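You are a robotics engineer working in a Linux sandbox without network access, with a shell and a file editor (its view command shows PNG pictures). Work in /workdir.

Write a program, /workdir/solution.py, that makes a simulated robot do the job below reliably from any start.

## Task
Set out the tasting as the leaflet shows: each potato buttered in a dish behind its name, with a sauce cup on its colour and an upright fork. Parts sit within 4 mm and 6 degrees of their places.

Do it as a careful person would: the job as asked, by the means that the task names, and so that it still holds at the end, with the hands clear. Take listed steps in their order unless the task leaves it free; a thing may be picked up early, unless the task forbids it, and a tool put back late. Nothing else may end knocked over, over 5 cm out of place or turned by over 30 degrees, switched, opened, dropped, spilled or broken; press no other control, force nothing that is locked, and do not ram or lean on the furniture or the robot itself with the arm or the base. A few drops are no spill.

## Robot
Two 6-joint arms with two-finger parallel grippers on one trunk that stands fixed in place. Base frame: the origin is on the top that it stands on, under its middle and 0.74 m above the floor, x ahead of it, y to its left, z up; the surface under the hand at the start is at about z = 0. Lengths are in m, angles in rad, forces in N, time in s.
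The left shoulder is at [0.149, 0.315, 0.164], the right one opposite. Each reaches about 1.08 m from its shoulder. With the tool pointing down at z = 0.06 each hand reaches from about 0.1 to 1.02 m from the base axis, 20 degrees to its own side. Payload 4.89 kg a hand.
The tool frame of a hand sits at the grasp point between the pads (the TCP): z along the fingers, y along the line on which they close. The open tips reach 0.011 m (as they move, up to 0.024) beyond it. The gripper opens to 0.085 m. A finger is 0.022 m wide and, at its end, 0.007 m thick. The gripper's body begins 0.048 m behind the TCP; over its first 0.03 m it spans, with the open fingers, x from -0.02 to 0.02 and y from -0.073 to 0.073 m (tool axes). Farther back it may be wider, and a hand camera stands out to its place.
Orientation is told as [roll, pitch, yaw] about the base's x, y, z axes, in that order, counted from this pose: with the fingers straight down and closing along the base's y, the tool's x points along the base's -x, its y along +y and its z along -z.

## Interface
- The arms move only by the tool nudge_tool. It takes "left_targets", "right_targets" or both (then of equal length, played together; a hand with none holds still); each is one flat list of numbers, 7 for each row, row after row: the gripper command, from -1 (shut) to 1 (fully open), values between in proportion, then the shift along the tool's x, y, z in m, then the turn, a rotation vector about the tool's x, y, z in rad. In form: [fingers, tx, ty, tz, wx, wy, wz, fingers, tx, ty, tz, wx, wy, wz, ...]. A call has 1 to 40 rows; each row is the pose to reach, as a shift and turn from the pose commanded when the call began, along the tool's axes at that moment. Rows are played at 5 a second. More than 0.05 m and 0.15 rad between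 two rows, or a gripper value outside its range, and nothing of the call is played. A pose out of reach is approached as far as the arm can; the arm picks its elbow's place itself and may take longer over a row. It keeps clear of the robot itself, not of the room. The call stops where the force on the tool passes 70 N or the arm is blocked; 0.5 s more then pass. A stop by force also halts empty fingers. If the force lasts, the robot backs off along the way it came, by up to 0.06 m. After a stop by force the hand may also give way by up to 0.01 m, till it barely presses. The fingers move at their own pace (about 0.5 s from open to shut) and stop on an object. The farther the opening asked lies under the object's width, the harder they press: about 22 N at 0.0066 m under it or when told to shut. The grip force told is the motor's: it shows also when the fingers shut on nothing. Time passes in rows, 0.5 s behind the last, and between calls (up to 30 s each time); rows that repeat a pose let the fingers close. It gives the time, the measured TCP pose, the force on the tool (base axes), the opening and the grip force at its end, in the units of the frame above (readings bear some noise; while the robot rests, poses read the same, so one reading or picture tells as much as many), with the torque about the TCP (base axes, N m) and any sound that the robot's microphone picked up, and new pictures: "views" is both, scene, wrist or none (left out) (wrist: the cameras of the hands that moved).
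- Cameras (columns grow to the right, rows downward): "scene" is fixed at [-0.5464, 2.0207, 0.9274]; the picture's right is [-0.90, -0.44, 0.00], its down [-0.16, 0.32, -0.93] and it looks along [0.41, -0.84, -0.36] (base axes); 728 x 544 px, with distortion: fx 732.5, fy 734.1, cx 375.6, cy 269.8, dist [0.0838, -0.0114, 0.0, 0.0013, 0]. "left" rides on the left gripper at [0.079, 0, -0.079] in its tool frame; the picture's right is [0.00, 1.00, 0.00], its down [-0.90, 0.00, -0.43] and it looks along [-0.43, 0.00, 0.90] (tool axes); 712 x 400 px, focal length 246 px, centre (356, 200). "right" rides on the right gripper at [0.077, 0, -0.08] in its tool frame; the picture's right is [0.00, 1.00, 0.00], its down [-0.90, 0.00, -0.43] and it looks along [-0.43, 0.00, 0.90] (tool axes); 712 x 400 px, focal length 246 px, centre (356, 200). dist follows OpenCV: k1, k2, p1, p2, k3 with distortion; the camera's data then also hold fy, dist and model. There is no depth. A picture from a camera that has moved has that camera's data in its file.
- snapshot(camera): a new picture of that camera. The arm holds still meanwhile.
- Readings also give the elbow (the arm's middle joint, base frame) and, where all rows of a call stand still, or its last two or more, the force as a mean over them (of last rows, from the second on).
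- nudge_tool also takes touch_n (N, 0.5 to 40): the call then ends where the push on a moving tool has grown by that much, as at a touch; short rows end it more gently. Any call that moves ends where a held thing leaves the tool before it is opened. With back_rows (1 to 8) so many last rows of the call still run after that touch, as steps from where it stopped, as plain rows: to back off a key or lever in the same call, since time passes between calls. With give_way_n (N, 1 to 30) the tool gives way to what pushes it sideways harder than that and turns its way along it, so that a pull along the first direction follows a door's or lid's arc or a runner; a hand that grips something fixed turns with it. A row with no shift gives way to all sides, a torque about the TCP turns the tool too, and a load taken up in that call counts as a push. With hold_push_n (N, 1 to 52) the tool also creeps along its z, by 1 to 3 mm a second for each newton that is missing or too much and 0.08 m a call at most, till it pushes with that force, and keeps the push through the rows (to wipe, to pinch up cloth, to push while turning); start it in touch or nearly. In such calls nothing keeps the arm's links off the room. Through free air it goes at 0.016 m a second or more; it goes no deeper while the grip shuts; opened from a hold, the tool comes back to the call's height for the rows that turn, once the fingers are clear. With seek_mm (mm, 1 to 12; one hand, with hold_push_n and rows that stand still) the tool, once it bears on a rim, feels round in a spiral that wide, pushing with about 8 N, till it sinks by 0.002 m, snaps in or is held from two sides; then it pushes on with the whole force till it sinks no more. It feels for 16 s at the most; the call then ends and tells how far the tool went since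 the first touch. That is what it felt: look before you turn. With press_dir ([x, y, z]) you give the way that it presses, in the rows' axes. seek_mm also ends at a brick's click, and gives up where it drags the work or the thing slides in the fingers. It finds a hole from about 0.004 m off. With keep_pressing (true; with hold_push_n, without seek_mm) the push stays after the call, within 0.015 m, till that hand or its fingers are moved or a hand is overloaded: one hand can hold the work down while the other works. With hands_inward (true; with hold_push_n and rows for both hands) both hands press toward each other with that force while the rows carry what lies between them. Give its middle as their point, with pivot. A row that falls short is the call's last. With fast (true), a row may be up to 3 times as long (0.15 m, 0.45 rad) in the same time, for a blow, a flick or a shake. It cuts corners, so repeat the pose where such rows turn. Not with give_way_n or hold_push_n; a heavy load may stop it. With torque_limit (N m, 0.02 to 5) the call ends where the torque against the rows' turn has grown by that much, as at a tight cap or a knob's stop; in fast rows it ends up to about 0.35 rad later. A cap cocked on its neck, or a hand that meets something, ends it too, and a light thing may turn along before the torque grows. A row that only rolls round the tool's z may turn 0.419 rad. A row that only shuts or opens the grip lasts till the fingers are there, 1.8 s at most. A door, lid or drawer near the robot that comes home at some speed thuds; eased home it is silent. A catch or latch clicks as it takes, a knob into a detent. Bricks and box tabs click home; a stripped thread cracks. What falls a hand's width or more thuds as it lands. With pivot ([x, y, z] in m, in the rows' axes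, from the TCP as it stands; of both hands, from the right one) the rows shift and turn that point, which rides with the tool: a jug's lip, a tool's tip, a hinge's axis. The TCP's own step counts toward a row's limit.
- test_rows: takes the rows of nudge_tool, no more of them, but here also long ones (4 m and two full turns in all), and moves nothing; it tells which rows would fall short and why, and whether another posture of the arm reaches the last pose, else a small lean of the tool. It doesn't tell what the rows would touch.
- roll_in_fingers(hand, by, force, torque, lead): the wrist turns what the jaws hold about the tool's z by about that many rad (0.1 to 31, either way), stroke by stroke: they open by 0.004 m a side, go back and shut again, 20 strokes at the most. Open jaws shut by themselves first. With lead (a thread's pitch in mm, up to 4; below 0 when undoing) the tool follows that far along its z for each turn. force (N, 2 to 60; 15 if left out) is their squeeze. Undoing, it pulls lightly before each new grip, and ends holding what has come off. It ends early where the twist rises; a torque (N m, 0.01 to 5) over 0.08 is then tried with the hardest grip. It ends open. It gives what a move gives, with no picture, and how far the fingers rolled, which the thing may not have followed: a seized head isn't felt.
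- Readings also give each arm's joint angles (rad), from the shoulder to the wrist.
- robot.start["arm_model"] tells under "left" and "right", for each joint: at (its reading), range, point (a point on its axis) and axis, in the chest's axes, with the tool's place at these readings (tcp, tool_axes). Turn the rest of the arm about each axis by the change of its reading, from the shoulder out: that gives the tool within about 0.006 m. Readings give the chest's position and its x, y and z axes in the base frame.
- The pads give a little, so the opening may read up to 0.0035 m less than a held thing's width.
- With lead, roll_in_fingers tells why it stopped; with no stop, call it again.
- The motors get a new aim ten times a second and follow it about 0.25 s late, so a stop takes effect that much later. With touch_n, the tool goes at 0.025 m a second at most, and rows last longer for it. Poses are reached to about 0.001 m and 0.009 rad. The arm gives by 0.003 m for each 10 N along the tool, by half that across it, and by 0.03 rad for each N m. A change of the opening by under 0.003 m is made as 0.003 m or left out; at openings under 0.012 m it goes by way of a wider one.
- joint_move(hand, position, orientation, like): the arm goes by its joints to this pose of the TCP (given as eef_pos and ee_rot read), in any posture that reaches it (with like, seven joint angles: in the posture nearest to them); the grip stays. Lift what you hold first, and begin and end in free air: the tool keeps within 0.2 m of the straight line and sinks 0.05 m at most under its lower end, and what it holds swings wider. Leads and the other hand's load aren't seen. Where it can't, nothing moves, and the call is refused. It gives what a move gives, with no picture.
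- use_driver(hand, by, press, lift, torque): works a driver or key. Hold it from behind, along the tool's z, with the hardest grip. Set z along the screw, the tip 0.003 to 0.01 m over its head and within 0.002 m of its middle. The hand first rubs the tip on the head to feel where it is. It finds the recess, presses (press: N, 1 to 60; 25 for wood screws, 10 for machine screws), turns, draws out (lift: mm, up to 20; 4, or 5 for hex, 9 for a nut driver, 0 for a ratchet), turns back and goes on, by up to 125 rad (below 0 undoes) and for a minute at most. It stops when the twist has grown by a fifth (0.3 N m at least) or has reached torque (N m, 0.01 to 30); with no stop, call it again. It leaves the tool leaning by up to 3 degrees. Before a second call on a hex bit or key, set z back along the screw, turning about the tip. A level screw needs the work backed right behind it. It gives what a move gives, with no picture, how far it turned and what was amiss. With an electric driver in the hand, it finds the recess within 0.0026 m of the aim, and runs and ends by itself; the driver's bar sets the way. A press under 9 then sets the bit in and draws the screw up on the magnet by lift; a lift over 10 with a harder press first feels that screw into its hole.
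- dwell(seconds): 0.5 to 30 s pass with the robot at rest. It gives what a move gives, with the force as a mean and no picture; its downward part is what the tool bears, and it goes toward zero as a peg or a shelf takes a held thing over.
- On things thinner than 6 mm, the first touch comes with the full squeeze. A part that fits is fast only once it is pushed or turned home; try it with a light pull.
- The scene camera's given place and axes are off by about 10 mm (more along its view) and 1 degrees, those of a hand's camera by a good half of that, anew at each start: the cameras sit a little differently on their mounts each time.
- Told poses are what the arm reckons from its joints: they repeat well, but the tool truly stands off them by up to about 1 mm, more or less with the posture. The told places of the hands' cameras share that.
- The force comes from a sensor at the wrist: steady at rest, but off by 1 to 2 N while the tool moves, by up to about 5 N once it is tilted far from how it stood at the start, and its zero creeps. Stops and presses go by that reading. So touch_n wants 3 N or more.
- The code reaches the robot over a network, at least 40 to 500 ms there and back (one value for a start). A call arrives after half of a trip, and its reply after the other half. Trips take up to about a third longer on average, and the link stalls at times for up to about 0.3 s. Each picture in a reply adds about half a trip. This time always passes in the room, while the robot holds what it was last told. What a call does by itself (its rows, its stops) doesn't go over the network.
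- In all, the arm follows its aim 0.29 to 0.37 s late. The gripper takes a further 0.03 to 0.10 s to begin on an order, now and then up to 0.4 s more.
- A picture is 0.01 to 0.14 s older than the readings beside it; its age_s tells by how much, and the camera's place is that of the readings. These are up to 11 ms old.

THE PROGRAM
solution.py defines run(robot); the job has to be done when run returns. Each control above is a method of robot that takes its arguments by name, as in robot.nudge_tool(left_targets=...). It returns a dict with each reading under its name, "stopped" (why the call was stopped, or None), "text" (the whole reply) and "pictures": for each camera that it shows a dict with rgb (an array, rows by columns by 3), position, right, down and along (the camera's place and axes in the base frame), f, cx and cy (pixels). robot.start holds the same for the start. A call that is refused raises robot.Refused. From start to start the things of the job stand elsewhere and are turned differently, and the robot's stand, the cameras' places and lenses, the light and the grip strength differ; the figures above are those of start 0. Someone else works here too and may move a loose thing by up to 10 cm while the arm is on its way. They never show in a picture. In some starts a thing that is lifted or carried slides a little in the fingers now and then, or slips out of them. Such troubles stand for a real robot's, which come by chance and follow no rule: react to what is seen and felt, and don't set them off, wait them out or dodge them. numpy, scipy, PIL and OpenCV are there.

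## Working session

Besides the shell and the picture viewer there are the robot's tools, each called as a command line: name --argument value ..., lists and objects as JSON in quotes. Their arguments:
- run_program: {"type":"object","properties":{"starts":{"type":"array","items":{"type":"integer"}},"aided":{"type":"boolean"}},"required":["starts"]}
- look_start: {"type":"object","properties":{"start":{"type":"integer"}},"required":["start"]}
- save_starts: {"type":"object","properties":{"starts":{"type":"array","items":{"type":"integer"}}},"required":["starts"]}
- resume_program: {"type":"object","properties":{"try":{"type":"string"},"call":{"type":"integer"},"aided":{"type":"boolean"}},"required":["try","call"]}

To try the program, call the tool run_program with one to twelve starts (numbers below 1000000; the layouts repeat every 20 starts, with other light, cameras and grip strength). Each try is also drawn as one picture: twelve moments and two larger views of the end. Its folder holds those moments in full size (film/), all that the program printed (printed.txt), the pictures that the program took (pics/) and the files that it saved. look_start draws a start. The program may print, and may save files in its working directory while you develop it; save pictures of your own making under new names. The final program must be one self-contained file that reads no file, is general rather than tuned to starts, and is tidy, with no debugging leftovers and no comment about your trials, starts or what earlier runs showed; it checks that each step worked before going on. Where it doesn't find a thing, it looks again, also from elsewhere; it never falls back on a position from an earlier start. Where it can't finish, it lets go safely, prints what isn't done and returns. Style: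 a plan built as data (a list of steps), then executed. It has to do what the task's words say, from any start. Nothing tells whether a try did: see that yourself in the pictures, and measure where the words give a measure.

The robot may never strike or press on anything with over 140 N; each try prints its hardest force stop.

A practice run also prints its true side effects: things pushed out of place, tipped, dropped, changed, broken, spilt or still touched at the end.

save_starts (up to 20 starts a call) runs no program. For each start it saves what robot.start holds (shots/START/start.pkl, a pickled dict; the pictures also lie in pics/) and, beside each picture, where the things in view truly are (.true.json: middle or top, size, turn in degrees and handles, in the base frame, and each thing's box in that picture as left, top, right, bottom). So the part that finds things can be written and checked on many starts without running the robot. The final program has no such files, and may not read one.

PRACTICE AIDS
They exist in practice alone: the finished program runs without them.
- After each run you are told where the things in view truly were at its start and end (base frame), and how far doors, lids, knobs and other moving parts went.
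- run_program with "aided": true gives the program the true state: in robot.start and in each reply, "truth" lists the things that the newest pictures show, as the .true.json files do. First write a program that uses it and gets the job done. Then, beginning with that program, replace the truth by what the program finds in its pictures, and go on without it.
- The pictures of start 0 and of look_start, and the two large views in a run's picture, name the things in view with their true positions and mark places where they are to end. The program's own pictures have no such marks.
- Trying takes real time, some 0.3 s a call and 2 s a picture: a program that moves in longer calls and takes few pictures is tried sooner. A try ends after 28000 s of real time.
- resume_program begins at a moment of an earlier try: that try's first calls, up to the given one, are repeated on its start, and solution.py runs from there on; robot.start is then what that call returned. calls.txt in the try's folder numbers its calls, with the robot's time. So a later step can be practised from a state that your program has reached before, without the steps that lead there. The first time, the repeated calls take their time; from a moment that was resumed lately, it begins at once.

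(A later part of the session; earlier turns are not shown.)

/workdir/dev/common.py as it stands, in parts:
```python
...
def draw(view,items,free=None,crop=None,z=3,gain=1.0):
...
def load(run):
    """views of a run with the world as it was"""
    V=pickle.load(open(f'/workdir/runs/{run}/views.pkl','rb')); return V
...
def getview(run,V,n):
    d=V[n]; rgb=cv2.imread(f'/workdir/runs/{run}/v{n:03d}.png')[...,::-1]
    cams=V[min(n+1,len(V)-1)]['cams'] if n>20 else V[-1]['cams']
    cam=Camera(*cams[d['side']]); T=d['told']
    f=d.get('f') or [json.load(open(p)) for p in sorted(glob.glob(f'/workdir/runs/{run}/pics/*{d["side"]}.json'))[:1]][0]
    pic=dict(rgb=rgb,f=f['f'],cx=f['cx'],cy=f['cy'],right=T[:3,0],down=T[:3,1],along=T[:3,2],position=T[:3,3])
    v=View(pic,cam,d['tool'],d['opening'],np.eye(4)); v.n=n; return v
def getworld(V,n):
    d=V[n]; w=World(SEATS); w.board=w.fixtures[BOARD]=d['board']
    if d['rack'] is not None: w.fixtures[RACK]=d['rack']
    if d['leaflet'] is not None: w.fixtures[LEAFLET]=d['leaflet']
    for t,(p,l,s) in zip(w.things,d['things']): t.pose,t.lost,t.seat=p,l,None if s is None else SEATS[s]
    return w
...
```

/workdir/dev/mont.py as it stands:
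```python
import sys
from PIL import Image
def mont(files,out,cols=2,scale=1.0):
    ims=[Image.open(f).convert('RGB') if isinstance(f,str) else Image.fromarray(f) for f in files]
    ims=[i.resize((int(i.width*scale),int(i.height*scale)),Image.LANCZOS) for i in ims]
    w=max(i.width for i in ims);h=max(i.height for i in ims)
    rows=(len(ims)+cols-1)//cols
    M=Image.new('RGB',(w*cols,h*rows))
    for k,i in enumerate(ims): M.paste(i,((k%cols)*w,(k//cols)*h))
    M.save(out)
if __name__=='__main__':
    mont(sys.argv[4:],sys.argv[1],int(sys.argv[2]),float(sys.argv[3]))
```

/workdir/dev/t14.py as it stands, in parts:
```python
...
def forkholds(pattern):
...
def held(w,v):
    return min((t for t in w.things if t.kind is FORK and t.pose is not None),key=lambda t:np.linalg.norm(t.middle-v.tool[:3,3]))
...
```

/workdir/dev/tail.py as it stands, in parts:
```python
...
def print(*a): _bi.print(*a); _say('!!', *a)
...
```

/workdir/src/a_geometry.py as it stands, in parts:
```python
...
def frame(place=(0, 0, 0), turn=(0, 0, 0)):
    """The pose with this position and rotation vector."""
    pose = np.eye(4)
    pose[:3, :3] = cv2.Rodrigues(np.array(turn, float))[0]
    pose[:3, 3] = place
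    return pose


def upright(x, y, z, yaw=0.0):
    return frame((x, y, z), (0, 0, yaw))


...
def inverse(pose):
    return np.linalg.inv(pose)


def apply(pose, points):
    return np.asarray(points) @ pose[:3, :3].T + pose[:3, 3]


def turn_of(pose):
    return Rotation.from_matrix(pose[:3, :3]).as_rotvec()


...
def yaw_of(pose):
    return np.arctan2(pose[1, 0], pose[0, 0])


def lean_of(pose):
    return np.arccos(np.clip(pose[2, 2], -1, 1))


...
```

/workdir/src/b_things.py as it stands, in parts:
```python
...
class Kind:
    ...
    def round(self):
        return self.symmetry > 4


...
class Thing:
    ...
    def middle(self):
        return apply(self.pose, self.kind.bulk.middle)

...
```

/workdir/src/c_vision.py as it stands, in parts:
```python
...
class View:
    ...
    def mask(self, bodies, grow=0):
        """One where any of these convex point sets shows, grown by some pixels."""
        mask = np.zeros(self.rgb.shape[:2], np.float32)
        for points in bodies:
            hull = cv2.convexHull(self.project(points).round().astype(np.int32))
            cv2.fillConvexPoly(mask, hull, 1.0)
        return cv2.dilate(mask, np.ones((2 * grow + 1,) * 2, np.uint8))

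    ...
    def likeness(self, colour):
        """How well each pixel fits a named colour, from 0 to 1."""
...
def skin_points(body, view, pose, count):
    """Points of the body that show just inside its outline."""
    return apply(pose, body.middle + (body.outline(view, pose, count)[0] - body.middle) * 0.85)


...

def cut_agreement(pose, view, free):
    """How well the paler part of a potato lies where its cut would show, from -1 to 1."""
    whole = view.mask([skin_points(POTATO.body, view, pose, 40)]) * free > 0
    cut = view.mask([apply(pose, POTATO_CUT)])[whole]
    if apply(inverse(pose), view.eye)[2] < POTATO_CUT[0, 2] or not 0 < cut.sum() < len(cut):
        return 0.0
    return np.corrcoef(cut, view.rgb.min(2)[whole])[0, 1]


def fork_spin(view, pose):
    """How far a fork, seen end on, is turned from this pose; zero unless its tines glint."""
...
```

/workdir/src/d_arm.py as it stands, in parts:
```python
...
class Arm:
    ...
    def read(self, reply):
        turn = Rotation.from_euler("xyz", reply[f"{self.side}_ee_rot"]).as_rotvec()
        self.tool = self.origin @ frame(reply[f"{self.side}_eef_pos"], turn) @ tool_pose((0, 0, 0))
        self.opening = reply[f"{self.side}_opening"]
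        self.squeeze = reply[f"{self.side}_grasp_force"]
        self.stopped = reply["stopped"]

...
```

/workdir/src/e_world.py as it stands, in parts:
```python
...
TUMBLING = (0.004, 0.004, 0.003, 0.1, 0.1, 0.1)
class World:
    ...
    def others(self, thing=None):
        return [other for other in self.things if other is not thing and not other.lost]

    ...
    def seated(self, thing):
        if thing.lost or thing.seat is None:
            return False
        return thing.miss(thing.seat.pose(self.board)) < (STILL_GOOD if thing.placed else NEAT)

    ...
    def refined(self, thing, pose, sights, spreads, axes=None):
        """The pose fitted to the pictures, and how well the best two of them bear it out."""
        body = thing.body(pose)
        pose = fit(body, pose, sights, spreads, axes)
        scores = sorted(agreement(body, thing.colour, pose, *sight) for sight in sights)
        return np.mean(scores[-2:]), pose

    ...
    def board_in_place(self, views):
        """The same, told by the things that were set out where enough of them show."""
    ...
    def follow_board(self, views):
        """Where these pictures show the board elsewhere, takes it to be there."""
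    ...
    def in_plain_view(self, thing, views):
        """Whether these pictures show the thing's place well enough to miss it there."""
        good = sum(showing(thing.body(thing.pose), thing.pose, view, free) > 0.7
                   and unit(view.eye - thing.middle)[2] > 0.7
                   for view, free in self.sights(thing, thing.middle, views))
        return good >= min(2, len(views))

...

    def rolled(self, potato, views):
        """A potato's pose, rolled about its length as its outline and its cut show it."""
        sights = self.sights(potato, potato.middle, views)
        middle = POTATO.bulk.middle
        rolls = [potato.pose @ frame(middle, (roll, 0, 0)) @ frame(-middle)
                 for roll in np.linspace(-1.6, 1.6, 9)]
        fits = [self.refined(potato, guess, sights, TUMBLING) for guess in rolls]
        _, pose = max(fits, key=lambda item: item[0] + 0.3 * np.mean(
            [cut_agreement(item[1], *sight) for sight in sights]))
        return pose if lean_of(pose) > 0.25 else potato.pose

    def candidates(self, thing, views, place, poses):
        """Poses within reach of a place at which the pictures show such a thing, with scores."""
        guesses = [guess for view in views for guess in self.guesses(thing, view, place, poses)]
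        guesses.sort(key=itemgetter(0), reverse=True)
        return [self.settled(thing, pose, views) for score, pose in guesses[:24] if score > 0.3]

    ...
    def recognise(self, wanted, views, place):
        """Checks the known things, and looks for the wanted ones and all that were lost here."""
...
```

```bash
cd /workdir && cat dev/common.py dev/tail.py dev/x3.py dev/ed.py && cat dev/t14.py dev/t15.py dev/t11.py
```

```text
import pickle,glob,time,sys
import numpy as np
from mont import mont
np.set_printoptions(precision=2,suppress=True,linewidth=170)
for f in sorted(glob.glob('/workdir/src/[a-z]_*.py')): exec(compile(open(f).read(),f,'exec'))
def oldview(l,cam):
    T=np.eye(4);T[:3,:3]=l['R'];T[:3,3]=l['p']; return View(l['pic'],cam,T,l['open'],np.eye(4))
def draw(view,items,free=None,crop=None,z=3,gain=1.0):
    im=np.clip(view.rgb*255*gain,0,255).astype(np.uint8)
    if free is not None:
        e=cv2.Canny((free*255).astype(np.uint8),10,20)>0; im[e]=(0,80,255)
    im=cv2.resize(im,None,fx=z,fy=z,interpolation=cv2.INTER_CUBIC)
    for pts,col in items:
        for u,v in (view.project(pts)+.5)*z-.5: cv2.circle(im,(int(round(u)),int(round(v))),1 if z>1 else 0,col,-1)
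    if crop is not None:
        c=(view.project(np.array(crop[0]))*z).astype(int); r=int(crop[1]*z)
        im=cv2.getRectSubPix(im,(2*r,2*r),(float(c[0]),float(c[1])))
    return im
def mountvec(c): return np.r_[c.mount[:3,3],turn_of(c.mount)]*1000
KIND={'oval dish':('dish','white'),'butter cube':('butter','yellow'),'tasting fork':('fork','brown')}
for c in ('russet','red','gold','purple'): KIND[f'baked {c} potato']=('potato',c)
for c in ('orange','white','green','pink'): KIND[f'{c} sauce cup']=('cup',c)
def tpose(t):
    k=KIND.get(t['name'],('board',))[0]
    return upright(*t['centre'][:2],t['foot_top_z'][0],np.radians(t['yaw']+(0 if k=='potato' else 90)))
def load(run):
    """views of a run with the world as it was"""
    V=pickle.load(open(f'/workdir/runs/{run}/views.pkl','rb')); return V
import json,os
def getview(run,V,n):
    d=V[n]; rgb=cv2.imread(f'/workdir/runs/{run}/v{n:03d}.png')[...,::-1]
    cams=V[min(n+1,len(V)-1)]['cams'] if n>20 else V[-1]['cams']
    cam=Camera(*cams[d['side']]); T=d['told']
    f=d.get('f') or [json.load(open(p)) for p in sorted(glob.glob(f'/workdir/runs/{run}/pics/*{d["side"]}.json'))[:1]][0]
    pic=dict(rgb=rgb,f=f['f'],cx=f['cx'],cy=f['cy'],right=T[:3,0],down=T[:3,1],along=T[:3,2],position=T[:3,3])
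    v=View(pic,cam,d['tool'],d['opening'],np.eye(4)); v.n=n; return v
def getworld(V,n):
    d=V[n]; w=World(SEATS); w.board=w.fixtures[BOARD]=d['board']
    if d['rack'] is not None: w.fixtures[RACK]=d['rack']
    if d['leaflet'] is not None: w.fixtures[LEAFLET]=d['leaflet']
    for t,(p,l,s) in zip(w.things,d['things']): t.pose,t.lost,t.seat=p,l,None if s is None else SEATS[s]
    return w
def verbose():
    f=World.candidates
    def g(w,thing,*a):
        r=f(w,thing,*a); print('  cand',thing,*dict.fromkeys(f"{s:.2f}@{p[0,3]*100:.0f},{p[1,3]*100:.0f}" for s, p in sorted(r, key=lambda i: -i[0])[:14] if s > .3)); return r
    World.candidates=g


# ======================================================================= DEV ONLY
import pickle as _pk, time as _time, builtins as _bi, traceback as _tb
np.set_printoptions(precision=1, suppress=True, linewidth=200)
_out = open('out.txt', 'w'); _D = dict(views=[], truth={}, clock=0, calls=0, states=[])
def _say(*a): _bi.print(*a, file=_out, flush=True)
def print(*a): _bi.print(*a); _say('!!', *a)
def _p(P): return f"{P[:3,3]*1000} yaw {np.degrees(yaw_of(P)):.1f} lean {np.degrees(lean_of(P)):.1f}"
def _name(t): return {DISH:'oval dish',BUTTER:'butter cube',FORK:'tasting fork',POTATO:f'baked {t.colour} potato',CUP:f'{t.colour} sauce cup'}[t.kind]
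def _err(t):
    T = [x for x in _D.get('last') or [] if x['name'] == _name(t)]
    if not T or t.pose is None: return ''
    x = min(T, key=lambda x: np.linalg.norm(x['centre'] - t.middle))
    return f"| err {(t.middle - x['centre'])*1000} {(np.degrees(yaw_of(t.pose)) - x['yaw'] + 45) % 90 - 45:.1f} tilt {x['tilt']}"
class _Robot:
    def __init__(s, r): s.r = r; s.start = r.start; s.Refused = r.Refused
    def __getattr__(s, name):
        def call(**kw):
            o = getattr(s.r, name)(**kw); _D['calls'] += 1
            if o.get('truth'): _D['last'] = o['truth']
            if name == 'nudge_tool':
                side = 'left' if 'left_targets' in kw else 'right'; rows = kw[side + '_targets']
                extra = [l for l in o['text'].split('\n') if 'sound' in l.lower() or 'heard' in l.lower() or 'thud' in l.lower()]
                _say(f"   #{_D['calls']} t{o['clock']} {side[0]} n{len(rows)//7} {np.array(o[side+'_eef_pos'])*1000} {o[side+'_ee_rot']} ask {(rows[0]+1)*42.5:.1f} op {o[side+'_opening']*1000:.1f}/{o[side+'_grasp_force']} F{o[side+'_ft_force']}", (o['stopped'] or '')[:100], *extra)
            if name == 'test_rows' and 'fall' in o['text']: _say('   test', o['text'][:140])
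            return o
        return call
def _wrap(cls, name, after=None, before=None):
    f = getattr(cls, name)
    def g(s, *a, **k):
        b = before(s, *a, **k) if before else None
        t = _time.process_time(); r = f(s, *a, **k); _D['dt'] = _time.process_time() - t
        if after: after(r, b, s, *a, **k)
        return r
    setattr(cls, name, g)
def _state():
    w = _D['cook'].world
    return dict(board=w.board, things=[(t.pose, t.lost, t.seat and SEATS.index(t.seat)) for t in w.things], rack=w.fixtures.get(RACK), leaflet=w.fixtures.get(LEAFLET),
                cams={k: (a.camera.mount, a.camera.white) for k, a in _D['cook'].arms.items()})
def _look(v, b, arm):
    v.n = len(_D['views']); cv2.imwrite(f'v{v.n:03d}.png', (v.rgb[..., ::-1] * 255).round().astype(np.uint8))
    _D['views'].append(dict(side=arm.side, told=v.told, tool=v.tool, opening=v.opening, truth=_D.get('last'), call=_D['calls'], **_state()))
    _say(f'  view {v.n}')
_wrap(Arm, 'look', _look)
_wrap(World, 'refined', lambda r, b, *a, **k: _D.setdefault('scores', []).append(round(float(r[0]), 2)))
def _mis(w, thing):
    off = inverse(thing.seat.pose(w.board)) @ thing.pose
    spin = 0 if thing.kind.round else yaw_of(turned_near(off, 0, thing.kind.symmetry)); middle = thing.kind.body.middle
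    return np.linalg.norm(apply(off, middle) - middle), np.hypot(spin, lean_of(off))
World.misplacement = _mis
_wrap(Cook, 'check_spin', lambda r, old, c, t, g, v: _say(f"  spin {np.degrees(yaw_of(inverse(old) @ t.pose)):.1f}", _err(t)), lambda c, t, *a: t.pose)
_wrap(World, 'board_in_place', lambda r, b, *a: _say('  board in place', r))
def _b(s, thing, *a, **k): _D['scores'] = []; return thing.pose
def _track(r, old, w, thing, views, *a, **k):
    m = w.misplacement(thing) if thing.seat else (1, 0)
    _say(f"  track {thing} {'ok' if r else 'LOST'} {_D['scores']} moved {(thing.pose-old)[:3,3]*1000}", f"SEAT {m[0]*1000:.1f}mm {np.degrees(m[1]):.1f}deg" if m[0] < .02 else '', _err(thing))
_wrap(World, 'track', _track, _b)
_wrap(World, 'candidates', lambda r, b, w, thing, *a, **k: _say(f"  cand {thing} {_D['dt']:.1f}s", *dict.fromkeys(f"{s:.2f}@{p[0,3]*100:.0f},{p[1,3]*100:.0f}" for s, p in sorted(r, key=lambda i: -i[0]) if s > .35)))
_wrap(World, 'recognise', lambda r, b, w, *a, **k: [_say(f"  found {t} {_p(t.pose)}", _err(t)) for t in b if not t.lost], lambda w, *a, **k: [t for t in w.things if t.lost])
_wrap(World, 'move_board', lambda r, b, w, B: _say('  board', _p(B), [(x['centre'], x['yaw']) for x in _D.get('last') or [] if 'board' in x['name']]))
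_wrap(Cook, 'choose_grasp', lambda r, b, c, thing: _say(f"  grasp {r[0].side} cost {r[1].cost:.2f} tilt {slope_of(r[1].hold):.2f} side {np.degrees(np.arctan2(-r[1].hold[0,1], r[1].hold[1,1])):.0f} goal {_p(r[1].goal) if not r[1].final else round(np.degrees(yaw_of(r[1].goal)))} w {r[1].width:.4f} open {r[1].opening:.4f} {_D['dt']:.1f}s"))
def _hold(r, old, c, thing, grasp, view):
    _say(f"  hold unmoved {agreement(thing.kind.body, thing.colour, old, view, view.free()):.2f} {_D['scores']} slid {(inverse(old) @ thing.pose)[:3,3]*1000} {np.degrees(turn_of(inverse(old) @ thing.pose))}", _err(thing))
    w = c.world; free = view.free([t.points for t in w.others()])
    B = fit_board(w.board, [(view, free)], [0.001, 0.001, 0, 0, 0, 0.003], (4, 3, 2))
    _say(f"  boardfit n {len(board_marks(view, B, free)[0])} {board_agreement(view, B, free) or 0:.2f} {(thing.seat.pose(B) - thing.seat.pose(w.board))[:2,3]*1000}")
_wrap(Cook, 'check_hold', _hold, _b)
_wrap(Cook, '__init__', lambda r, b, c, *a: _D.update(cook=c))
_perform = perform
def perform(cook, step, *a):
    _say('==', step.title); return _perform(cook, step, *a)
_run = run
def run(robot):
    try: _run(_Robot(robot))
    except Exception: print(_tb.format_exc())
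    finally:
        _pk.dump(_D['views'], open('views.pkl', 'wb')); w = _D['cook'].world
        _say('FINAL', *[f"{t.kind.name[0]}{t.seat.column}:{w.misplacement(t)[0]*1000:.1f}/{np.degrees(w.misplacement(t)[1]):.1f}{'?' if t.lost else ''}" for t in w.things if t.seat and t.pose is not None])

# dev hook: lets go of things in mid-carry, to practise finding them again
_rng = {}; _seen = set(); _carry = Cook.carry
_P = {DISH: .3, POTATO: .3, BUTTER: .3, CUP: .3, FORK: .4}
def _dropping(self, arm, thing, grasp):
    rng = _rng.setdefault(0, np.random.default_rng(int(abs(self.world.board[0, 3]) * 1e7)))
    first = thing not in _seen; _seen.add(thing)
    if not first or rng.random() > _P[thing.kind]:
        return _carry(self, arm, thing, grasp)
    lift, *way = self.way_with(arm, thing, grasp)
    arm.advance(lift, speed=0.03)
    poses = [p for a, b in zip((arm.tool, *way), way) if np.abs(a - b).max() > 2e-3 for p in between(a, b, 0.024, 0.13)]
    k = int(rng.integers(0, len(poses) + 2)); poses += poses[-1:] * 5
    rows = np.array(arm.targets(inverse(arm.tool) @ poses[:k + 3])[arm.side + '_targets']).reshape(-1, 7)
    rows[k:, 0] = 2 * (grasp.width + 0.004) / WIDE_OPEN - 1
    print(f'DROP {thing} at row {k}/{len(poses) - 5}', (poses[k][:3, 3] * 1000).round())
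    arm.read(arm.robot.nudge_tool(**{arm.side + '_targets': rows.ravel().tolist()}))
    arm.set_fingers(arm.asked)
    self.follow_hand(arm, thing, grasp)
    return False
Cook.carry = _dropping
def sub(f,a,b):
    f='/workdir/'+f; s=open(f).read(); assert s.count(a)==1,(f,a,s.count(a)); open(f,'w').write(s.replace(a,b))
def cut(f,a,b,new):
    f='/workdir/'+f; s=open(f).read(); assert s.count(a)==1,(f,a,s.count(a)); i=s.index(a); j=s.index(b,i); open(f,'w').write(s[:i]+new+s[j:])
from common import *
import re
def forkholds(pattern):
    for d in sorted(glob.glob('/workdir/runs/'+pattern)):
        if not os.path.exists(d+'/views.pkl'): continue
        run=os.path.basename(d); step=''; V=None; k=0
        for l in open(d+'/out.txt'):
            if l.startswith('=='): step=l; k=0
            if l.startswith('  view'): n=int(l.split()[1])
            if l.startswith('  hold') and 'setting out the fork' in step and k==0:
                k=1; V=V or load(run); m=re.search(r'\] (-?[\d.]+) tilt',l)
                if m: yield run,V,n,float(m.group(1))
def held(w,v):
    return min((t for t in w.things if t.kind is FORK and t.pose is not None),key=lambda t:np.linalg.norm(t.middle-v.tool[:3,3]))
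if __name__=='__main__':
  ims=[]
  for run,V,n,e in list(forkholds('022_start[123]'))+list(forkholds('018_start7'))+list(forkholds('020_start15')):
    v=getview(run,V,n); w=getworld(V,n); t=held(w,v)
    pts=[(apply(t.pose,s.points[-1:]),(0,255,0)) for s in FORK.body.spikes]
    im=draw(v,pts,crop=(apply(t.pose,(0,0,0.07)),40),z=4)
    cv2.putText(im,f'{run[-7:]} {n} {e}',(4,16),0,.5,(255,255,0),1); ims.append(im)
  mont(ims[:15],'/tmp/m.png',5)
from t14 import *
data=[]
for pat in ('01[5-8]_*','02[012]_*'):
  for run,V,n,e in forkholds(pat):
    try:
        v=getview(run,V,n); w=getworld(V,n); t=held(w,v)
    except Exception as ex: continue
    if (run,n) not in (('020_start15',143),('022_start1',130)): data.append((run,n,e,v,t.pose))
def fork_spin(view,pose,reach,zbar=0.071,R=0.002,K=9,s2=3.0,log=0,floor=0.02,wb=1):
    metal=view.rgb.min(2)
    if log: metal=np.log(metal+log)/2
    glint=cv2.GaussianBlur(metal,(0,0),1.0)-cv2.GaussianBlur(metal,(0,0),s2)
    glint=np.log(np.maximum(glint,0)+floor)
    steps=np.arange(-R,R+1e-5,0.0001); shifts=box(steps,steps,[0])
    tips=box([0],[-0.0051,0,0.0051],[0.095]); bars=box([0],(-0.0033,-0.0025,-0.0017,0.0017,0.0025,0.0033),[zbar])
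    def bright(points,spin):
        return sample(glint,view.project(apply(pose@upright(0,0,0,spin),points)+shifts[:,None])).mean(1).reshape(len(steps),-1)
    spins=np.arange(-reach,reach,0.01)
    a=np.array([(bright(tips,s)+wb*cv2.dilate(bright(bars,s),np.ones((K,K),np.uint8))).max() for s in spins])
    return np.degrees(spins[a.argmax()]),np.exp(a.max()/(1+wb))
for kw in ({},dict(K=13),dict(K=17),dict(K=13,log=.1),dict(K=13,log=.1,s2=2.0),dict(K=13,log=.1,floor=0.05),dict(K=13,log=.1,floor=0.005),dict(K=17,log=.1,wb=.5),dict(K=17,log=.1,wb=0),dict(K=17,log=.03,wb=.5)):
    E=[]
    for run,n,e,v,pose in data:
        r,a=fork_spin(v,pose,0.3,**kw); E.append((r+e,a))
    E=np.array(E); print(kw,np.quantile(abs(E[:,0]),[.5,.8,.9,.95,1]),[(d[0][-2:],d[1],round(x[0]),round(x[1],2)) for d,x in zip(data,E.tolist()) if abs(x[0])>3])
exec(open('common.py').read())
import re
for run in sorted(os.listdir('../runs')):
    if run[:3] not in('018','020'): continue
    V=load(run); s=open(f'../runs/{run}/out.txt').read().split('== checking')[1].split('==')[0]
    n=[int(x) for x in re.findall(r'view (\d+)',s)]
    for ns in (n[:3],n[3:6]):
        if len(ns)<3: continue
        vs=[getview(run,V,k) for k in ns]; w=getworld(V,ns[0]); B=w.board
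        S=[(v,v.free([t.points for t in w.others()])) for v in vs]
        P=fit(BOARD,B,S,[.003,.003,0,0,0,.015]); D=inverse(B)@P
        sc=[agreement(BOARD,'brown',P,*s) for s in S]
        t=time.time(); w.follow_board(vs); T=[tpose(x) for x in V[ns[0]]['truth'] if 'board' in x['name']][0]
        print(run,np.array(sc),D[:2,3]*1000,f'{np.degrees(yaw_of(D)):.2f}','moved' if w.board is not B else '',(w.board-T)[:2,3]*1000,f'{np.degrees(yaw_of(w.board)-yaw_of(T)):.1f} {time.time()-t:.1f}s')
```

```bash
cd /workdir && cat dev/t16.py dev/t17.py dev/t18.py | head -120
```

```text
from t14 import *
ims=[]
for run,n in (('020_start11',82),('020_start12',120),('020_start13',92),('020_start14',119),('020_start17',82),('021_start18',97),('021_start35',94),('021_start37',87),('021_start37',99),('022_start0',119)):
    V=load(run); v=getview(run,V,n); w=getworld(V,n); t=held(w,v)
    pts=[(apply(t.pose,s.points[-1:]),(0,255,0)) for s in FORK.body.spikes]
    im=draw(v,pts,crop=(apply(t.pose,(0,0,0.07)),38),z=4,gain=1.6)
    cv2.putText(im,f'{run[-7:]} {n}',(4,16),0,.5,(255,255,0),1); ims.append(im)
for run,n in (('020_start11',81),('020_start12',119),('020_start17',81),('021_start37',86),('021_start37',98)):
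    V=load(run); v=getview(run,V,n); w=getworld(V,n); t=held(w,v)
    pts=[(apply(t.pose,s.points[-1:]),(0,255,0)) for s in FORK.body.spikes]
    im=draw(v,pts,crop=(apply(t.pose,(0,0,0.07)),38),z=4,gain=1.6)
    cv2.putText(im,f'{run[-7:]} {n}',(4,16),0,.5,(255,255,0),1); ims.append(im)
mont(ims,'/tmp/m.png',5)
exec(open('t15.py').read().split('for kw in')[0])
def head(r=0.0009,zb=0.071,ztip=0.0945,rt=0.0006,sp=0.005):
    tine=np.vstack(spindle((r,zb),(r,0.089),(rt,ztip),count=8))
    bar=Solid(box((-r,r),(-sp-r/2,sp+r/2),(zb-r/2,zb+r/2)))
    parts=[Solid(tine+(0,y,0)) for y in (-sp,0,sp)]+[bar]
    class H:
        middle=np.array([0,0,0.045])
        def edges(s,view,pose,count): return tuple(np.vstack(p) for p in zip(*[q.outline(view,pose,24) for q in parts]))
    return H()
def score(H,pose,v):
    p,nr=H.edges(v,pose,0); px=v.project(apply(pose,p)); o,s=v.nearest_edges(px,nr,2.0)
    return np.mean(s*np.exp(-(o/0.8)**2))
def spin(v,pose,H):
    free=np.ones(v.rgb.shape[:2],np.float32); st=np.arange(-0.0016,0.0017,0.0002); sh=box(st,st,[0]); G=[]
    for a in np.arange(-0.2,0.21,0.05):
        g=pose@upright(0,0,0,a); p,nr=H.edges(v,g,0)
        px=v.project(apply(g,p)+sh[:,None]); R,D=(sample(s,px) for s in v.slopes)
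        e=np.sqrt(v.edge_strength(R,D,nr[None,:,0:1],nr[None,:,1:2])).mean(1)
        G+=[shifted(g,sh[k]) for k in np.argsort(-e)[:2]]
    F=[fit(H,g,[(v,free)],[.0005,.0005,.0005,.01,.01,.03],reaches=(2,2,1.5,1.5)) for g in G]
    S=[score(H,f,v) for f in F]; b=F[int(np.argmax(S))]
    return np.degrees(yaw_of(inverse(pose)@b)),max(S)
for kw in ({},dict(r=.0011,rt=.0007),dict(r=.0007,rt=.0005)):
    H=head(**kw); E=[]
    for run,n,e,v,pose in data:
        r,a=spin(v,pose,H); E.append((r+e,a))
    E=np.array(E); print(kw,E[:,1].mean(),np.quantile(abs(E[:,0]),[.5,.8,.9,.95,1]),[(d[0][-2:],d[1],round(x[0]),round(x[1],2)) for d,x in zip(data,E.tolist()) if abs(x[0])>2.5])
from common import *
import re
base=FORK.body
def variant(neck=0,tines=(-0.005,0,0.005),foot=0.015):
    tine = np.vstack([box((-0.0009, 0.0009), (-0.0009, 0.0009), (0.071, 0.089)), (0, 0, 0.095)])
    sp=[Solid(tine+(0,y,0)) for y in tines]
    if neck: sp+=[Solid(*spindle((neck,0.051),(neck,0.07),count=8))]*2
    return Solid(*spindle((0.0062,foot),(0.0061,0.049),(0.0055,0.05),count=16),spikes=sp)
VAR={'base':base,'neck1.2':variant(.0012),'neck1.6':variant(.0016),'neck2':variant(.002)}
R={}
for d in sorted(glob.glob('/workdir/runs/018_*')+glob.glob('/workdir/runs/021_*')):
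    run=os.path.basename(d); V=load(run); s=open(d+'/out.txt').read()
    sets=[]
    for c,name in enumerate(NAMES):
        sec=s.split('== setting out the fork at '+name.upper())[1].split('==')[0]
        n=[int(x) for x in re.findall(r'view (\d+)',sec)][3]; sets.append(('post',[n],[c]))
    n=[int(x) for x in re.findall(r'view (\d+)',s.split('== checking')[1].split('==')[0])]
    sets+=[('insp1',n[:3],range(4)),('insp2',n[3:6],range(4))]
    for tag,ns,cols in sets:
        vs=[getview(run,V,k) for k in ns]
        for vn,body in VAR.items():
            object.__setattr__(FORK,'body',body)
            for c in cols:
                for ph in (0,1):
                    w=getworld(V,ns[0]); t=[t for t in w.things if t.seat==Seat(FORK,c)][0]
                    t.pose=shifted(t.seat.pose(w.board),(0.004*ph+(-0.02*ph if tag=='post' else 0),(0.042 if c else -0.042)*ph*(tag!='post'),0))
                    if tag!='post' and not w.in_plain_view(t,vs): continue
                    sc,_=w.refined(t,t.pose,w.sights(t,t.middle,vs),[.003,.003,0,0,0,0])
                    R.setdefault((tag,vn,ph),[]).append(sc)
for k in sorted(R): print(k,len(R[k]),np.quantile(R[k],[0,.05,.5,.95,1]))
```

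```bash
cd /workdir/dev && cat > t19.py <<'E'
from t14 import *
E=[]
for pat in ('01[5-8]_*','02[012]_*'):
  for run,V,n,e in forkholds(pat):
    try:
        v=getview(run,V,n); w=getworld(V,n); t=held(w,v)
    except Exception as ex: continue
    t0=time.time(); s=np.degrees(fork_spin(v,t.pose)); E.append((run,n,e,round(s,1)))
print(len(E),time.time()-t0)
print([x for x in E if abs(x[2]+x[3])>3])
print(sum(x[3]!=0 for x in E), np.quantile([abs(x[2]+x[3]) for x in E],[.5,.9,.95,1]), np.quantile([abs(x[2]) for x in E],[.5,.9,.95,1]))
E
timeout 550 python t19.py
```

```text
84 0.08389997482299805
[('018_start7', 87, -3.9, np.float64(0.0)), ('020_start15', 143, 8.2, np.float64(0.0)), ('022_start2', 107, 5.3, np.float64(0.0))]
40 [0.4  1.37 2.51 8.2 ] [0.4  1.57 2.97 8.2 ]
```

```bash
cd /workdir/dev && cat > t20.py <<'E'
from common import *
def world(V,n):
    w=getworld(V,n)
    for t in w.things: t.placed=w.seated(t)
    return w
run='022_start1'; V=load(run)
for ns in ((39,40,41),(50,51,52),(54,55,56)):
    vs=[getview(run,V,k) for k in ns]; w=world(V,ns[0]); lost=[t for t in w.things if t.lost]
    t0=time.time(); w.recognise(lost,vs,lost[0].middle)
    print(ns,[(str(t),t.lost,t.middle*1000,np.degrees(lean_of(t.pose)).round(1)) for t in lost],f'{time.time()-t0:.1f}s')
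    print('   truth',[(x['name'],x['centre'],x['tilt']) for x in V[ns[-1]]['truth'] if 'potato' in x['name']])
    for t in w.others():
        if t.kind is POTATO: print('     ',t,np.degrees(lean_of(t.pose)).round(1),np.degrees(lean_of(w.rolled(t,vs))).round(1), w.in_plain_view(t,vs))
run='022_start0'; V=load(run)
vs=[getview(run,V,k) for k in (133,134,135)]; w=world(V,133); B=w.board
print(w.board_in_place(vs)); w.follow_board(vs); print((w.board-B)[:3,3]*1000)
E
timeout 550 python t20.py
```

```text
(39, 40, 41) [('the russet potato', False, array([ 370.44, -242.45,   27.28]), np.float64(30.0))] 14.9s
   truth [('baked russet potato', [0.37, -0.243, 0.026], 33), ('baked red potato', [0.33, -0.279, 0.021], 0), ('baked gold potato', [0.44, -0.363, 0.021], 0)]
      the russet potato 30.0 25.9 True
      the red potato 0.0 0.0 True
      the gold potato 0.0 0.0 False
      the purple potato 0.0 0.0 True
(50, 51, 52) [('the russet potato', True, array([367.  , 150.48,  67.95]), np.float64(0.2))] 10.6s
   truth [('baked russet potato', [0.309, -0.183, 0.021], 84), ('baked red potato', [0.33, -0.279, 0.021], 0), ('baked gold potato', [0.44, -0.363, 0.021], 0)]
      the red potato 0.0 0.0 False
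      the gold potato 0.0 20.2 False
      the purple potato 0.0 45.8 False
(54, 55, 56) [('the russet potato', False, array([ 309.08, -182.1 ,   20.15]), np.float64(31.4))] 14.0s
   truth [('baked russet potato', [0.309, -0.183, 0.021], 84), ('baked red potato', [0.33, -0.279, 0.021], 0), ('baked gold potato', [0.44, -0.363, 0.021], 0)]
      the russet potato 31.4 31.4 True
      the red potato 0.0 0.0 True
      the gold potato 0.0 0.0 False
      the purple potato 0.0 0.0 True
True
[0. 0. 0.]
```

```bash
cd /workdir/dev && cat > t21.py <<'E'
from common import *
run='022_start1'; V=load(run); ims=[]
for ns,c in (((39,40,41),(0.37,-0.243,0.026)),((54,55,56),(0.309,-0.183,0.021))):
    vs=[getview(run,V,k) for k in ns]; w=getworld(V,ns[0]); lost=[t for t in w.things if t.lost]
    w.recognise(lost,vs,lost[0].middle); p=lost[0]
    sights=w.sights(p,p.middle,vs); m=POTATO.bulk.middle
    P=upright(*p.middle[:2],p.middle[2]-m[2],yaw_of(p.pose))
    for roll in np.linspace(-np.pi,np.pi,16,endpoint=False):
        g=P@frame(m,(roll,0,0))@frame(-m); s,q=w.refined(p,g,sights,TUMBLING)
        print(f'{np.degrees(roll):.0f} {s:.2f} lean {np.degrees(lean_of(q)):.0f}',np.array([cut_agreement(q,*x) for x in sights]),(apply(q,m)-c)*1000)
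    for v in vs: ims.append(draw(v,[(apply(p.pose,POTATO_CUT),(0,255,0))],crop=(p.middle,60),z=3))
mont(ims,'/tmp/m.png',3)
E
timeout 550 python t21.py
```

```text
-180 0.74 lean 180 [0. 0. 0.] [0.55 1.02 0.29]
-158 0.77 lean 156 [0. 0. 0.] [0.45 0.68 1.21]
-135 0.77 lean 150 [0. 0. 0.] [0.45 0.55 1.36]
-112 0.62 lean 123 [0. 0. 0.] [0.35 0.23 5.01]
-90 0.73 lean 74 [-0.25 -0.41 -0.5 ] [ 0.65  0.12 -0.4 ]
-68 0.72 lean 52 [-0.58 -0.64 -0.66] [0.62 1.45 1.3 ]
-45 0.75 lean 42 [-0.67 -0.75 -0.69] [0.55 1.12 1.09]
-22 0.76 lean 25 [-0.73 -0.47 -0.26] [0.49 0.62 0.51]
0 0.74 lean 0 [-0.07  0.29  0.5 ] [0.55 1.02 0.29]
22 0.77 lean 24 [0.66 0.87 0.86] [0.45 0.68 1.21]
45 0.77 lean 30 [0.79 0.92 0.88] [0.45 0.55 1.36]
67 0.62 lean 57 [0.54 0.38 0.17] [0.35 0.23 5.01]
90 0.73 lean 106 [0. 0. 0.] [ 0.65  0.12 -0.4 ]
113 0.72 lean 128 [0. 0. 0.] [0.62 1.45 1.3 ]
135 0.75 lean 138 [0. 0. 0.] [0.55 1.12 1.09]
157 0.76 lean 155 [0. 0. 0.] [0.49 0.62 0.51]
-180 0.69 lean 171 [0. 0. 0.] [ 0.39  0.59 -1.36]
-158 0.69 lean 158 [0. 0. 0.] [ 0.28  0.91 -1.23]
-135 0.85 lean 113 [0. 0. 0.] [ 0.45 -0.57  1.54]
-112 0.84 lean 110 [0. 0. 0.] [ 0.56 -0.46  1.46]
-90 0.81 lean 104 [0. 0. 0.] [ 0.69 -0.04  1.05]
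-68 0.67 lean 64 [ 0.18  0.23 -0.21] [ 0.06  0.78 -1.74]
-45 0.70 lean 38 [0.5  0.5  0.11] [ 0.05  1.1  -0.39]
-22 0.69 lean 31 [0.58 0.57 0.13] [ 0.12  0.9  -0.91]
0 0.69 lean 9 [0.46 0.41 0.3 ] [ 0.39  0.59 -1.36]
22 0.69 lean 22 [0.04 0.05 0.07] [ 0.28  0.91 -1.23]
45 0.85 lean 67 [-0.71 -0.57 -0.2 ] [ 0.45 -0.57  1.54]
67 0.84 lean 70 [-0.7  -0.53 -0.14] [ 0.56 -0.46  1.46]
90 0.81 lean 76 [-0.62 -0.4   0.  ] [ 0.69 -0.04  1.05]
113 0.67 lean 116 [0. 0. 0.] [ 0.06  0.78 -1.74]
135 0.70 lean 142 [0. 0. 0.] [ 0.05  1.1  -0.39]
157 0.69 lean 149 [0. 0. 0.] [ 0.12  0.9  -0.91]
```

View /tmp/m.png

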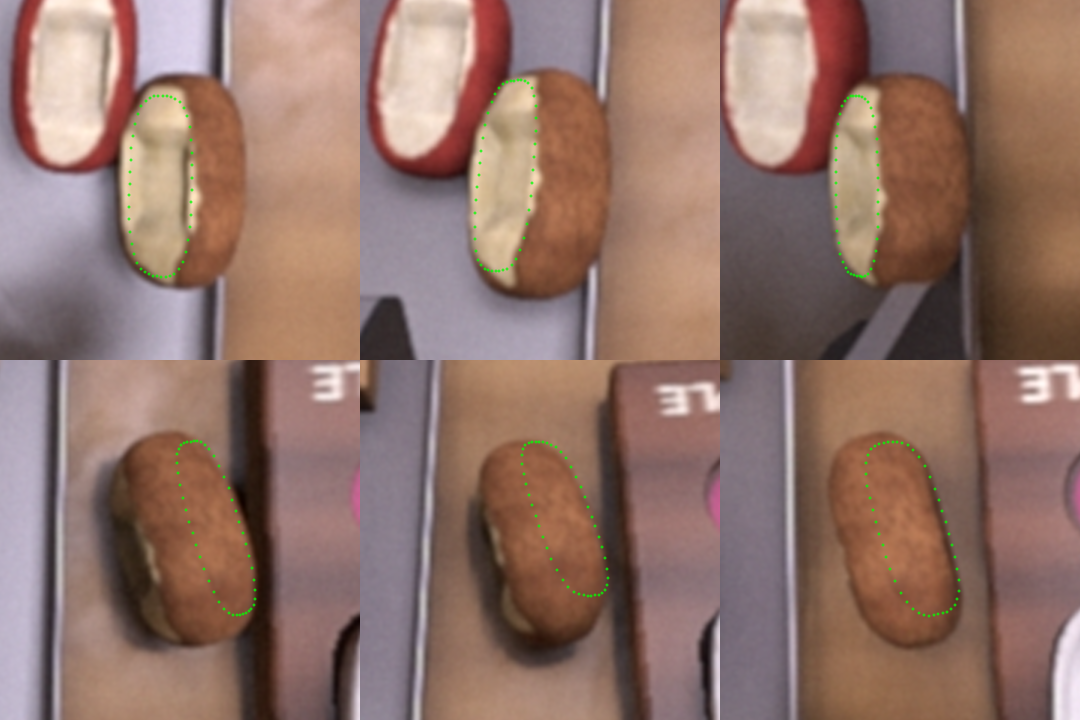

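```bash
cd /workdir/dev && cat > t22.py <<'E'
from common import *
import common
def cut2(colour,pose,view,free):
    whole = view.mask([skin_points(POTATO.body, view, pose, 40)]) * free
    cut = view.mask([apply(pose, POTATO_CUT)]) * (apply(inverse(pose), view.eye)[2] > POTATO_CUT[0, 2])
    return np.average(abs(view.likeness(colour) - cut), weights=whole + 1e-9)
run='022_start1'; V=load(run); ims=[]
for ns in ((39,40,41),(54,55,56),(5,6,7)):
    vs=[getview(run,V,k) for k in ns]; w=getworld(V,ns[0] if ns[0]>8 else 9); lost=[t for t in w.things if t.lost]
    if ns[0]>8: w.recognise(lost,vs,lost[0].middle)
    for p in (lost[:1] if ns[0]>8 else [t for t in w.things if t.kind is POTATO]):
        sights=w.sights(p,p.middle,vs); m=POTATO.bulk.middle
        P=upright(*p.middle[:2],p.middle[2]-m[2],yaw_of(p.pose)); R=[]
        for roll in np.linspace(-np.pi,np.pi,16,endpoint=False):
            g=P@frame(m,(roll,0,0))@frame(-m); s,q=w.refined(p,g,sights,TUMBLING)
            R.append(f"{np.degrees(turn_of(inverse(P)@q)[0]):.0f}:{s:.2f}+{np.mean([cut2(p.colour,q,*x) for x in sights]):.2f}")
        print(p,*R)
E
timeout 550 python t22.py
```

```text
the russet potato 180:0.74+0.57 -156:0.77+0.57 -150:0.77+0.56 -123:0.62+0.55 -74:0.73+0.36 -52:0.72+0.19 -42:0.75+0.11 -25:0.76+0.23 -0:0.74+0.59 24:0.77+0.93 30:0.77+0.97 57:0.62+0.69 106:0.73+0.55 128:0.72+0.58 138:0.75+0.57 155:0.76+0.57
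the russet potato -172:0.69+0.97 -158:0.69+0.97 -113:0.85+0.97 -110:0.84+0.97 -104:0.81+0.97 -64:0.67+0.82 -38:0.70+0.57 -31:0.69+0.50 8:0.69+0.33 22:0.69+0.42 66:0.85+0.87 70:0.84+0.89 76:0.81+0.93 116:0.67+0.97 142:0.70+0.97 149:0.69+0.97
the russet potato -180:0.87+0.25 -166:0.84+0.25 -132:0.84+0.25 -111:0.77+0.22 -101:0.82+0.20 -59:0.83+0.26 -47:0.77+0.42 -13:0.84+0.79 0:0.87+0.88 14:0.84+0.78 48:0.84+0.30 69:0.77+0.20 79:0.82+0.16 121:0.83+0.24 133:0.77+0.26 167:0.84+0.26
the red potato -178:0.96+0.26 -170:0.94+0.26 -130:0.97+0.26 -126:0.96+0.26 -98:0.66+0.19 -51:0.87+0.37 -43:0.92+0.47 -8:0.95+0.84 1:0.96+0.90 10:0.94+0.85 50:0.97+0.27 54:0.96+0.23 82:0.66+0.10 129:0.87+0.25 137:0.92+0.27 172:0.95+0.26
the gold potato -179:0.97+1.00 -160:0.93+1.00 -139:0.91+1.00 -131:0.90+1.00 -86:0.76+0.94 -53:0.94+0.64 -42:0.89+0.53 -20:0.92+0.37 1:0.97+0.40 18:0.93+0.49 41:0.91+0.69 48:0.91+0.76 94:0.76+1.00 127:0.94+1.00 137:0.89+1.00 161:0.92+1.00
the purple potato 180:0.97+1.00 -158:0.94+1.00 -148:0.91+1.00 -130:0.84+1.00 -67:0.87+0.81 -63:0.89+0.78 -39:0.92+0.53 -17:0.93+0.37 -0:0.97+0.35 22:0.94+0.46 32:0.91+0.54 50:0.84+0.73 113:0.87+1.00 117:0.89+1.00 141:0.92+1.00 163:0.93+1.00
```

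```bash
cd /workdir/dev && python - <<'E'
s=open('t22.py').read()
i=s.index('def cut2'); j=s.index("run='022")
s=s[:i]+'''def cut2(colour,pose,view,free):
    whole = view.mask([skin_points(POTATO.body, view, pose, 40)]) * free > 0
    cut = view.mask([apply(pose, POTATO_CUT)])[whole] > 0
    if apply(inverse(pose), view.eye)[2] < POTATO_CUT[0, 2] or not 0 < cut.sum() < len(cut):
        return 0.0
    light=np.log(view.rgb.min(2)[whole]+0.1)
    return 4*np.cov(cut,light)[0,1]
'''+s[j:]
open('t22.py','w').write(s)
E
timeout 550 python t22.py
```

```text
the russet potato 180:0.74+0.00 -156:0.77+0.00 -150:0.77+0.00 -123:0.62+0.00 -74:0.73+-0.19 -52:0.72+-0.36 -42:0.75+-0.41 -25:0.76+-0.28 -0:0.74+0.15 24:0.77+0.48 30:0.77+0.50 57:0.62+0.16 106:0.73+0.00 128:0.72+0.00 138:0.75+0.00 155:0.76+0.00
the russet potato -172:0.69+0.00 -158:0.69+0.00 -113:0.85+0.00 -110:0.84+0.00 -104:0.81+0.00 -64:0.67+0.01 -38:0.70+0.11 -31:0.69+0.14 8:0.69+0.14 22:0.69+0.03 66:0.85+-0.15 70:0.84+-0.13 76:0.81+-0.10 116:0.67+0.00 142:0.70+0.00 149:0.69+0.00
the russet potato -180:0.87+0.00 -166:0.84+0.00 -132:0.84+0.00 -111:0.77+0.00 -101:0.82+0.00 -59:0.83+-0.03 -47:0.77+0.07 -13:0.84+0.44 0:0.87+0.52 14:0.84+0.39 48:0.84+-0.28 69:0.77+-0.24 79:0.82+-0.20 121:0.83+0.00 133:0.77+0.00 167:0.84+0.00
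the red potato -178:0.96+0.00 -170:0.94+0.00 -130:0.97+0.00 -126:0.96+0.00 -98:0.66+0.00 -51:0.87+-0.04 -43:0.92+0.09 -8:0.95+0.63 1:0.96+0.74 10:0.94+0.68 50:0.97+-0.40 54:0.96+-0.46 82:0.66+-0.37 129:0.87+0.00 137:0.92+0.00 172:0.95+0.00
the gold potato -179:0.97+0.00 -160:0.93+0.00 -139:0.91+0.00 -131:0.90+0.00 -86:0.76+-0.04 -53:0.94+-0.13 -42:0.89+-0.08 -20:0.92+0.07 1:0.97+0.18 18:0.93+0.16 41:0.91+-0.01 48:0.91+-0.04 94:0.76+-0.00 127:0.94+0.00 137:0.89+0.00 161:0.92+0.00
the purple potato 180:0.97+0.00 -158:0.94+0.00 -148:0.91+0.00 -130:0.84+0.00 -67:0.87+-0.16 -63:0.89+-0.17 -39:0.92+-0.02 -17:0.93+0.22 -0:0.97+0.32 22:0.94+0.14 32:0.91+0.01 50:0.84+-0.08 113:0.87+0.00 117:0.89+0.00 141:0.92+0.00 163:0.93+0.00
```

```bash
cd /workdir && python - <<'E'
exec(open('dev/ed.py').read())
cut('src/c_vision.py','def cut_agreement','def fork_spin','''def cut_contrast(pose, view, free):
    """How much paler a potato is where its cut would show than elsewhere."""
    whole = view.mask([skin_points(POTATO.body, view, pose, 40)]) * free > 0
    cut = view.mask([apply(pose, POTATO_CUT)])[whole]
    if apply(inverse(pose), view.eye)[2] < POTATO_CUT[0, 2] or not 0 < cut.sum() < len(cut):
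        return 0.0
    return max(0.0, np.cov(cut, np.log(view.rgb.min(2)[whole] + 0.1))[0, 1])


''')
cut('src/e_world.py','    def rolled','    def candidates','''    def rolled(self, potato, views):
        """A potato's pose, rolled about its length as its outline and its cut show it."""
        def merit(fitted):
            score, pose = fitted
            contrast = np.mean([cut_contrast(pose, *sight) for sight in sights])
            return score + 2 * contrast - 0.04 * lean_of(pose)

        sights = self.sights(potato, potato.middle, views)
        middle = POTATO.bulk.middle
        rolls = [potato.pose @ frame(middle, (roll, 0, 0)) @ frame(-middle)
                 for roll in np.linspace(-1.6, 1.6, 9)]
        _, pose = max((self.refined(potato, roll, sights, TUMBLING) for roll in rolls), key=merit)
        return pose if lean_of(pose) > 0.25 else potato.pose

''')
E
cd dev; timeout 550 python t20.py
```

```text
(39, 40, 41) [('the russet potato', False, array([ 370.44, -242.45,   27.28]), np.float64(30.0))] 11.7s
   truth [('baked russet potato', [0.37, -0.243, 0.026], 33), ('baked red potato', [0.33, -0.279, 0.021], 0), ('baked gold potato', [0.44, -0.363, 0.021], 0)]
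      the russet potato 30.0 25.9 True
      the red potato 0.0 0.0 True
      the gold potato 0.0 0.0 False
      the purple potato 0.0 0.0 True
(50, 51, 52) [('the russet potato', True, array([367.  , 150.48,  67.95]), np.float64(0.2))] 8.4s
   truth [('baked russet potato', [0.309, -0.183, 0.021], 84), ('baked red potato', [0.33, -0.279, 0.021], 0), ('baked gold potato', [0.44, -0.363, 0.021], 0)]
      the red potato 0.0 0.0 False
      the gold potato 0.0 20.2 False
      the purple potato 0.0 45.8 False
(54, 55, 56) [('the russet potato', False, array([ 309.4 , -183.59,   22.59]), np.float64(66.8))] 11.8s
   truth [('baked russet potato', [0.309, -0.183, 0.021], 84), ('baked red potato', [0.33, -0.279, 0.021], 0), ('baked gold potato', [0.44, -0.363, 0.021], 0)]
      the russet potato 66.8 66.4 True
      the red potato 0.0 0.0 True
      the gold potato 0.0 0.0 False
      the purple potato 0.0 0.0 True
True
[0. 0. 0.]
```

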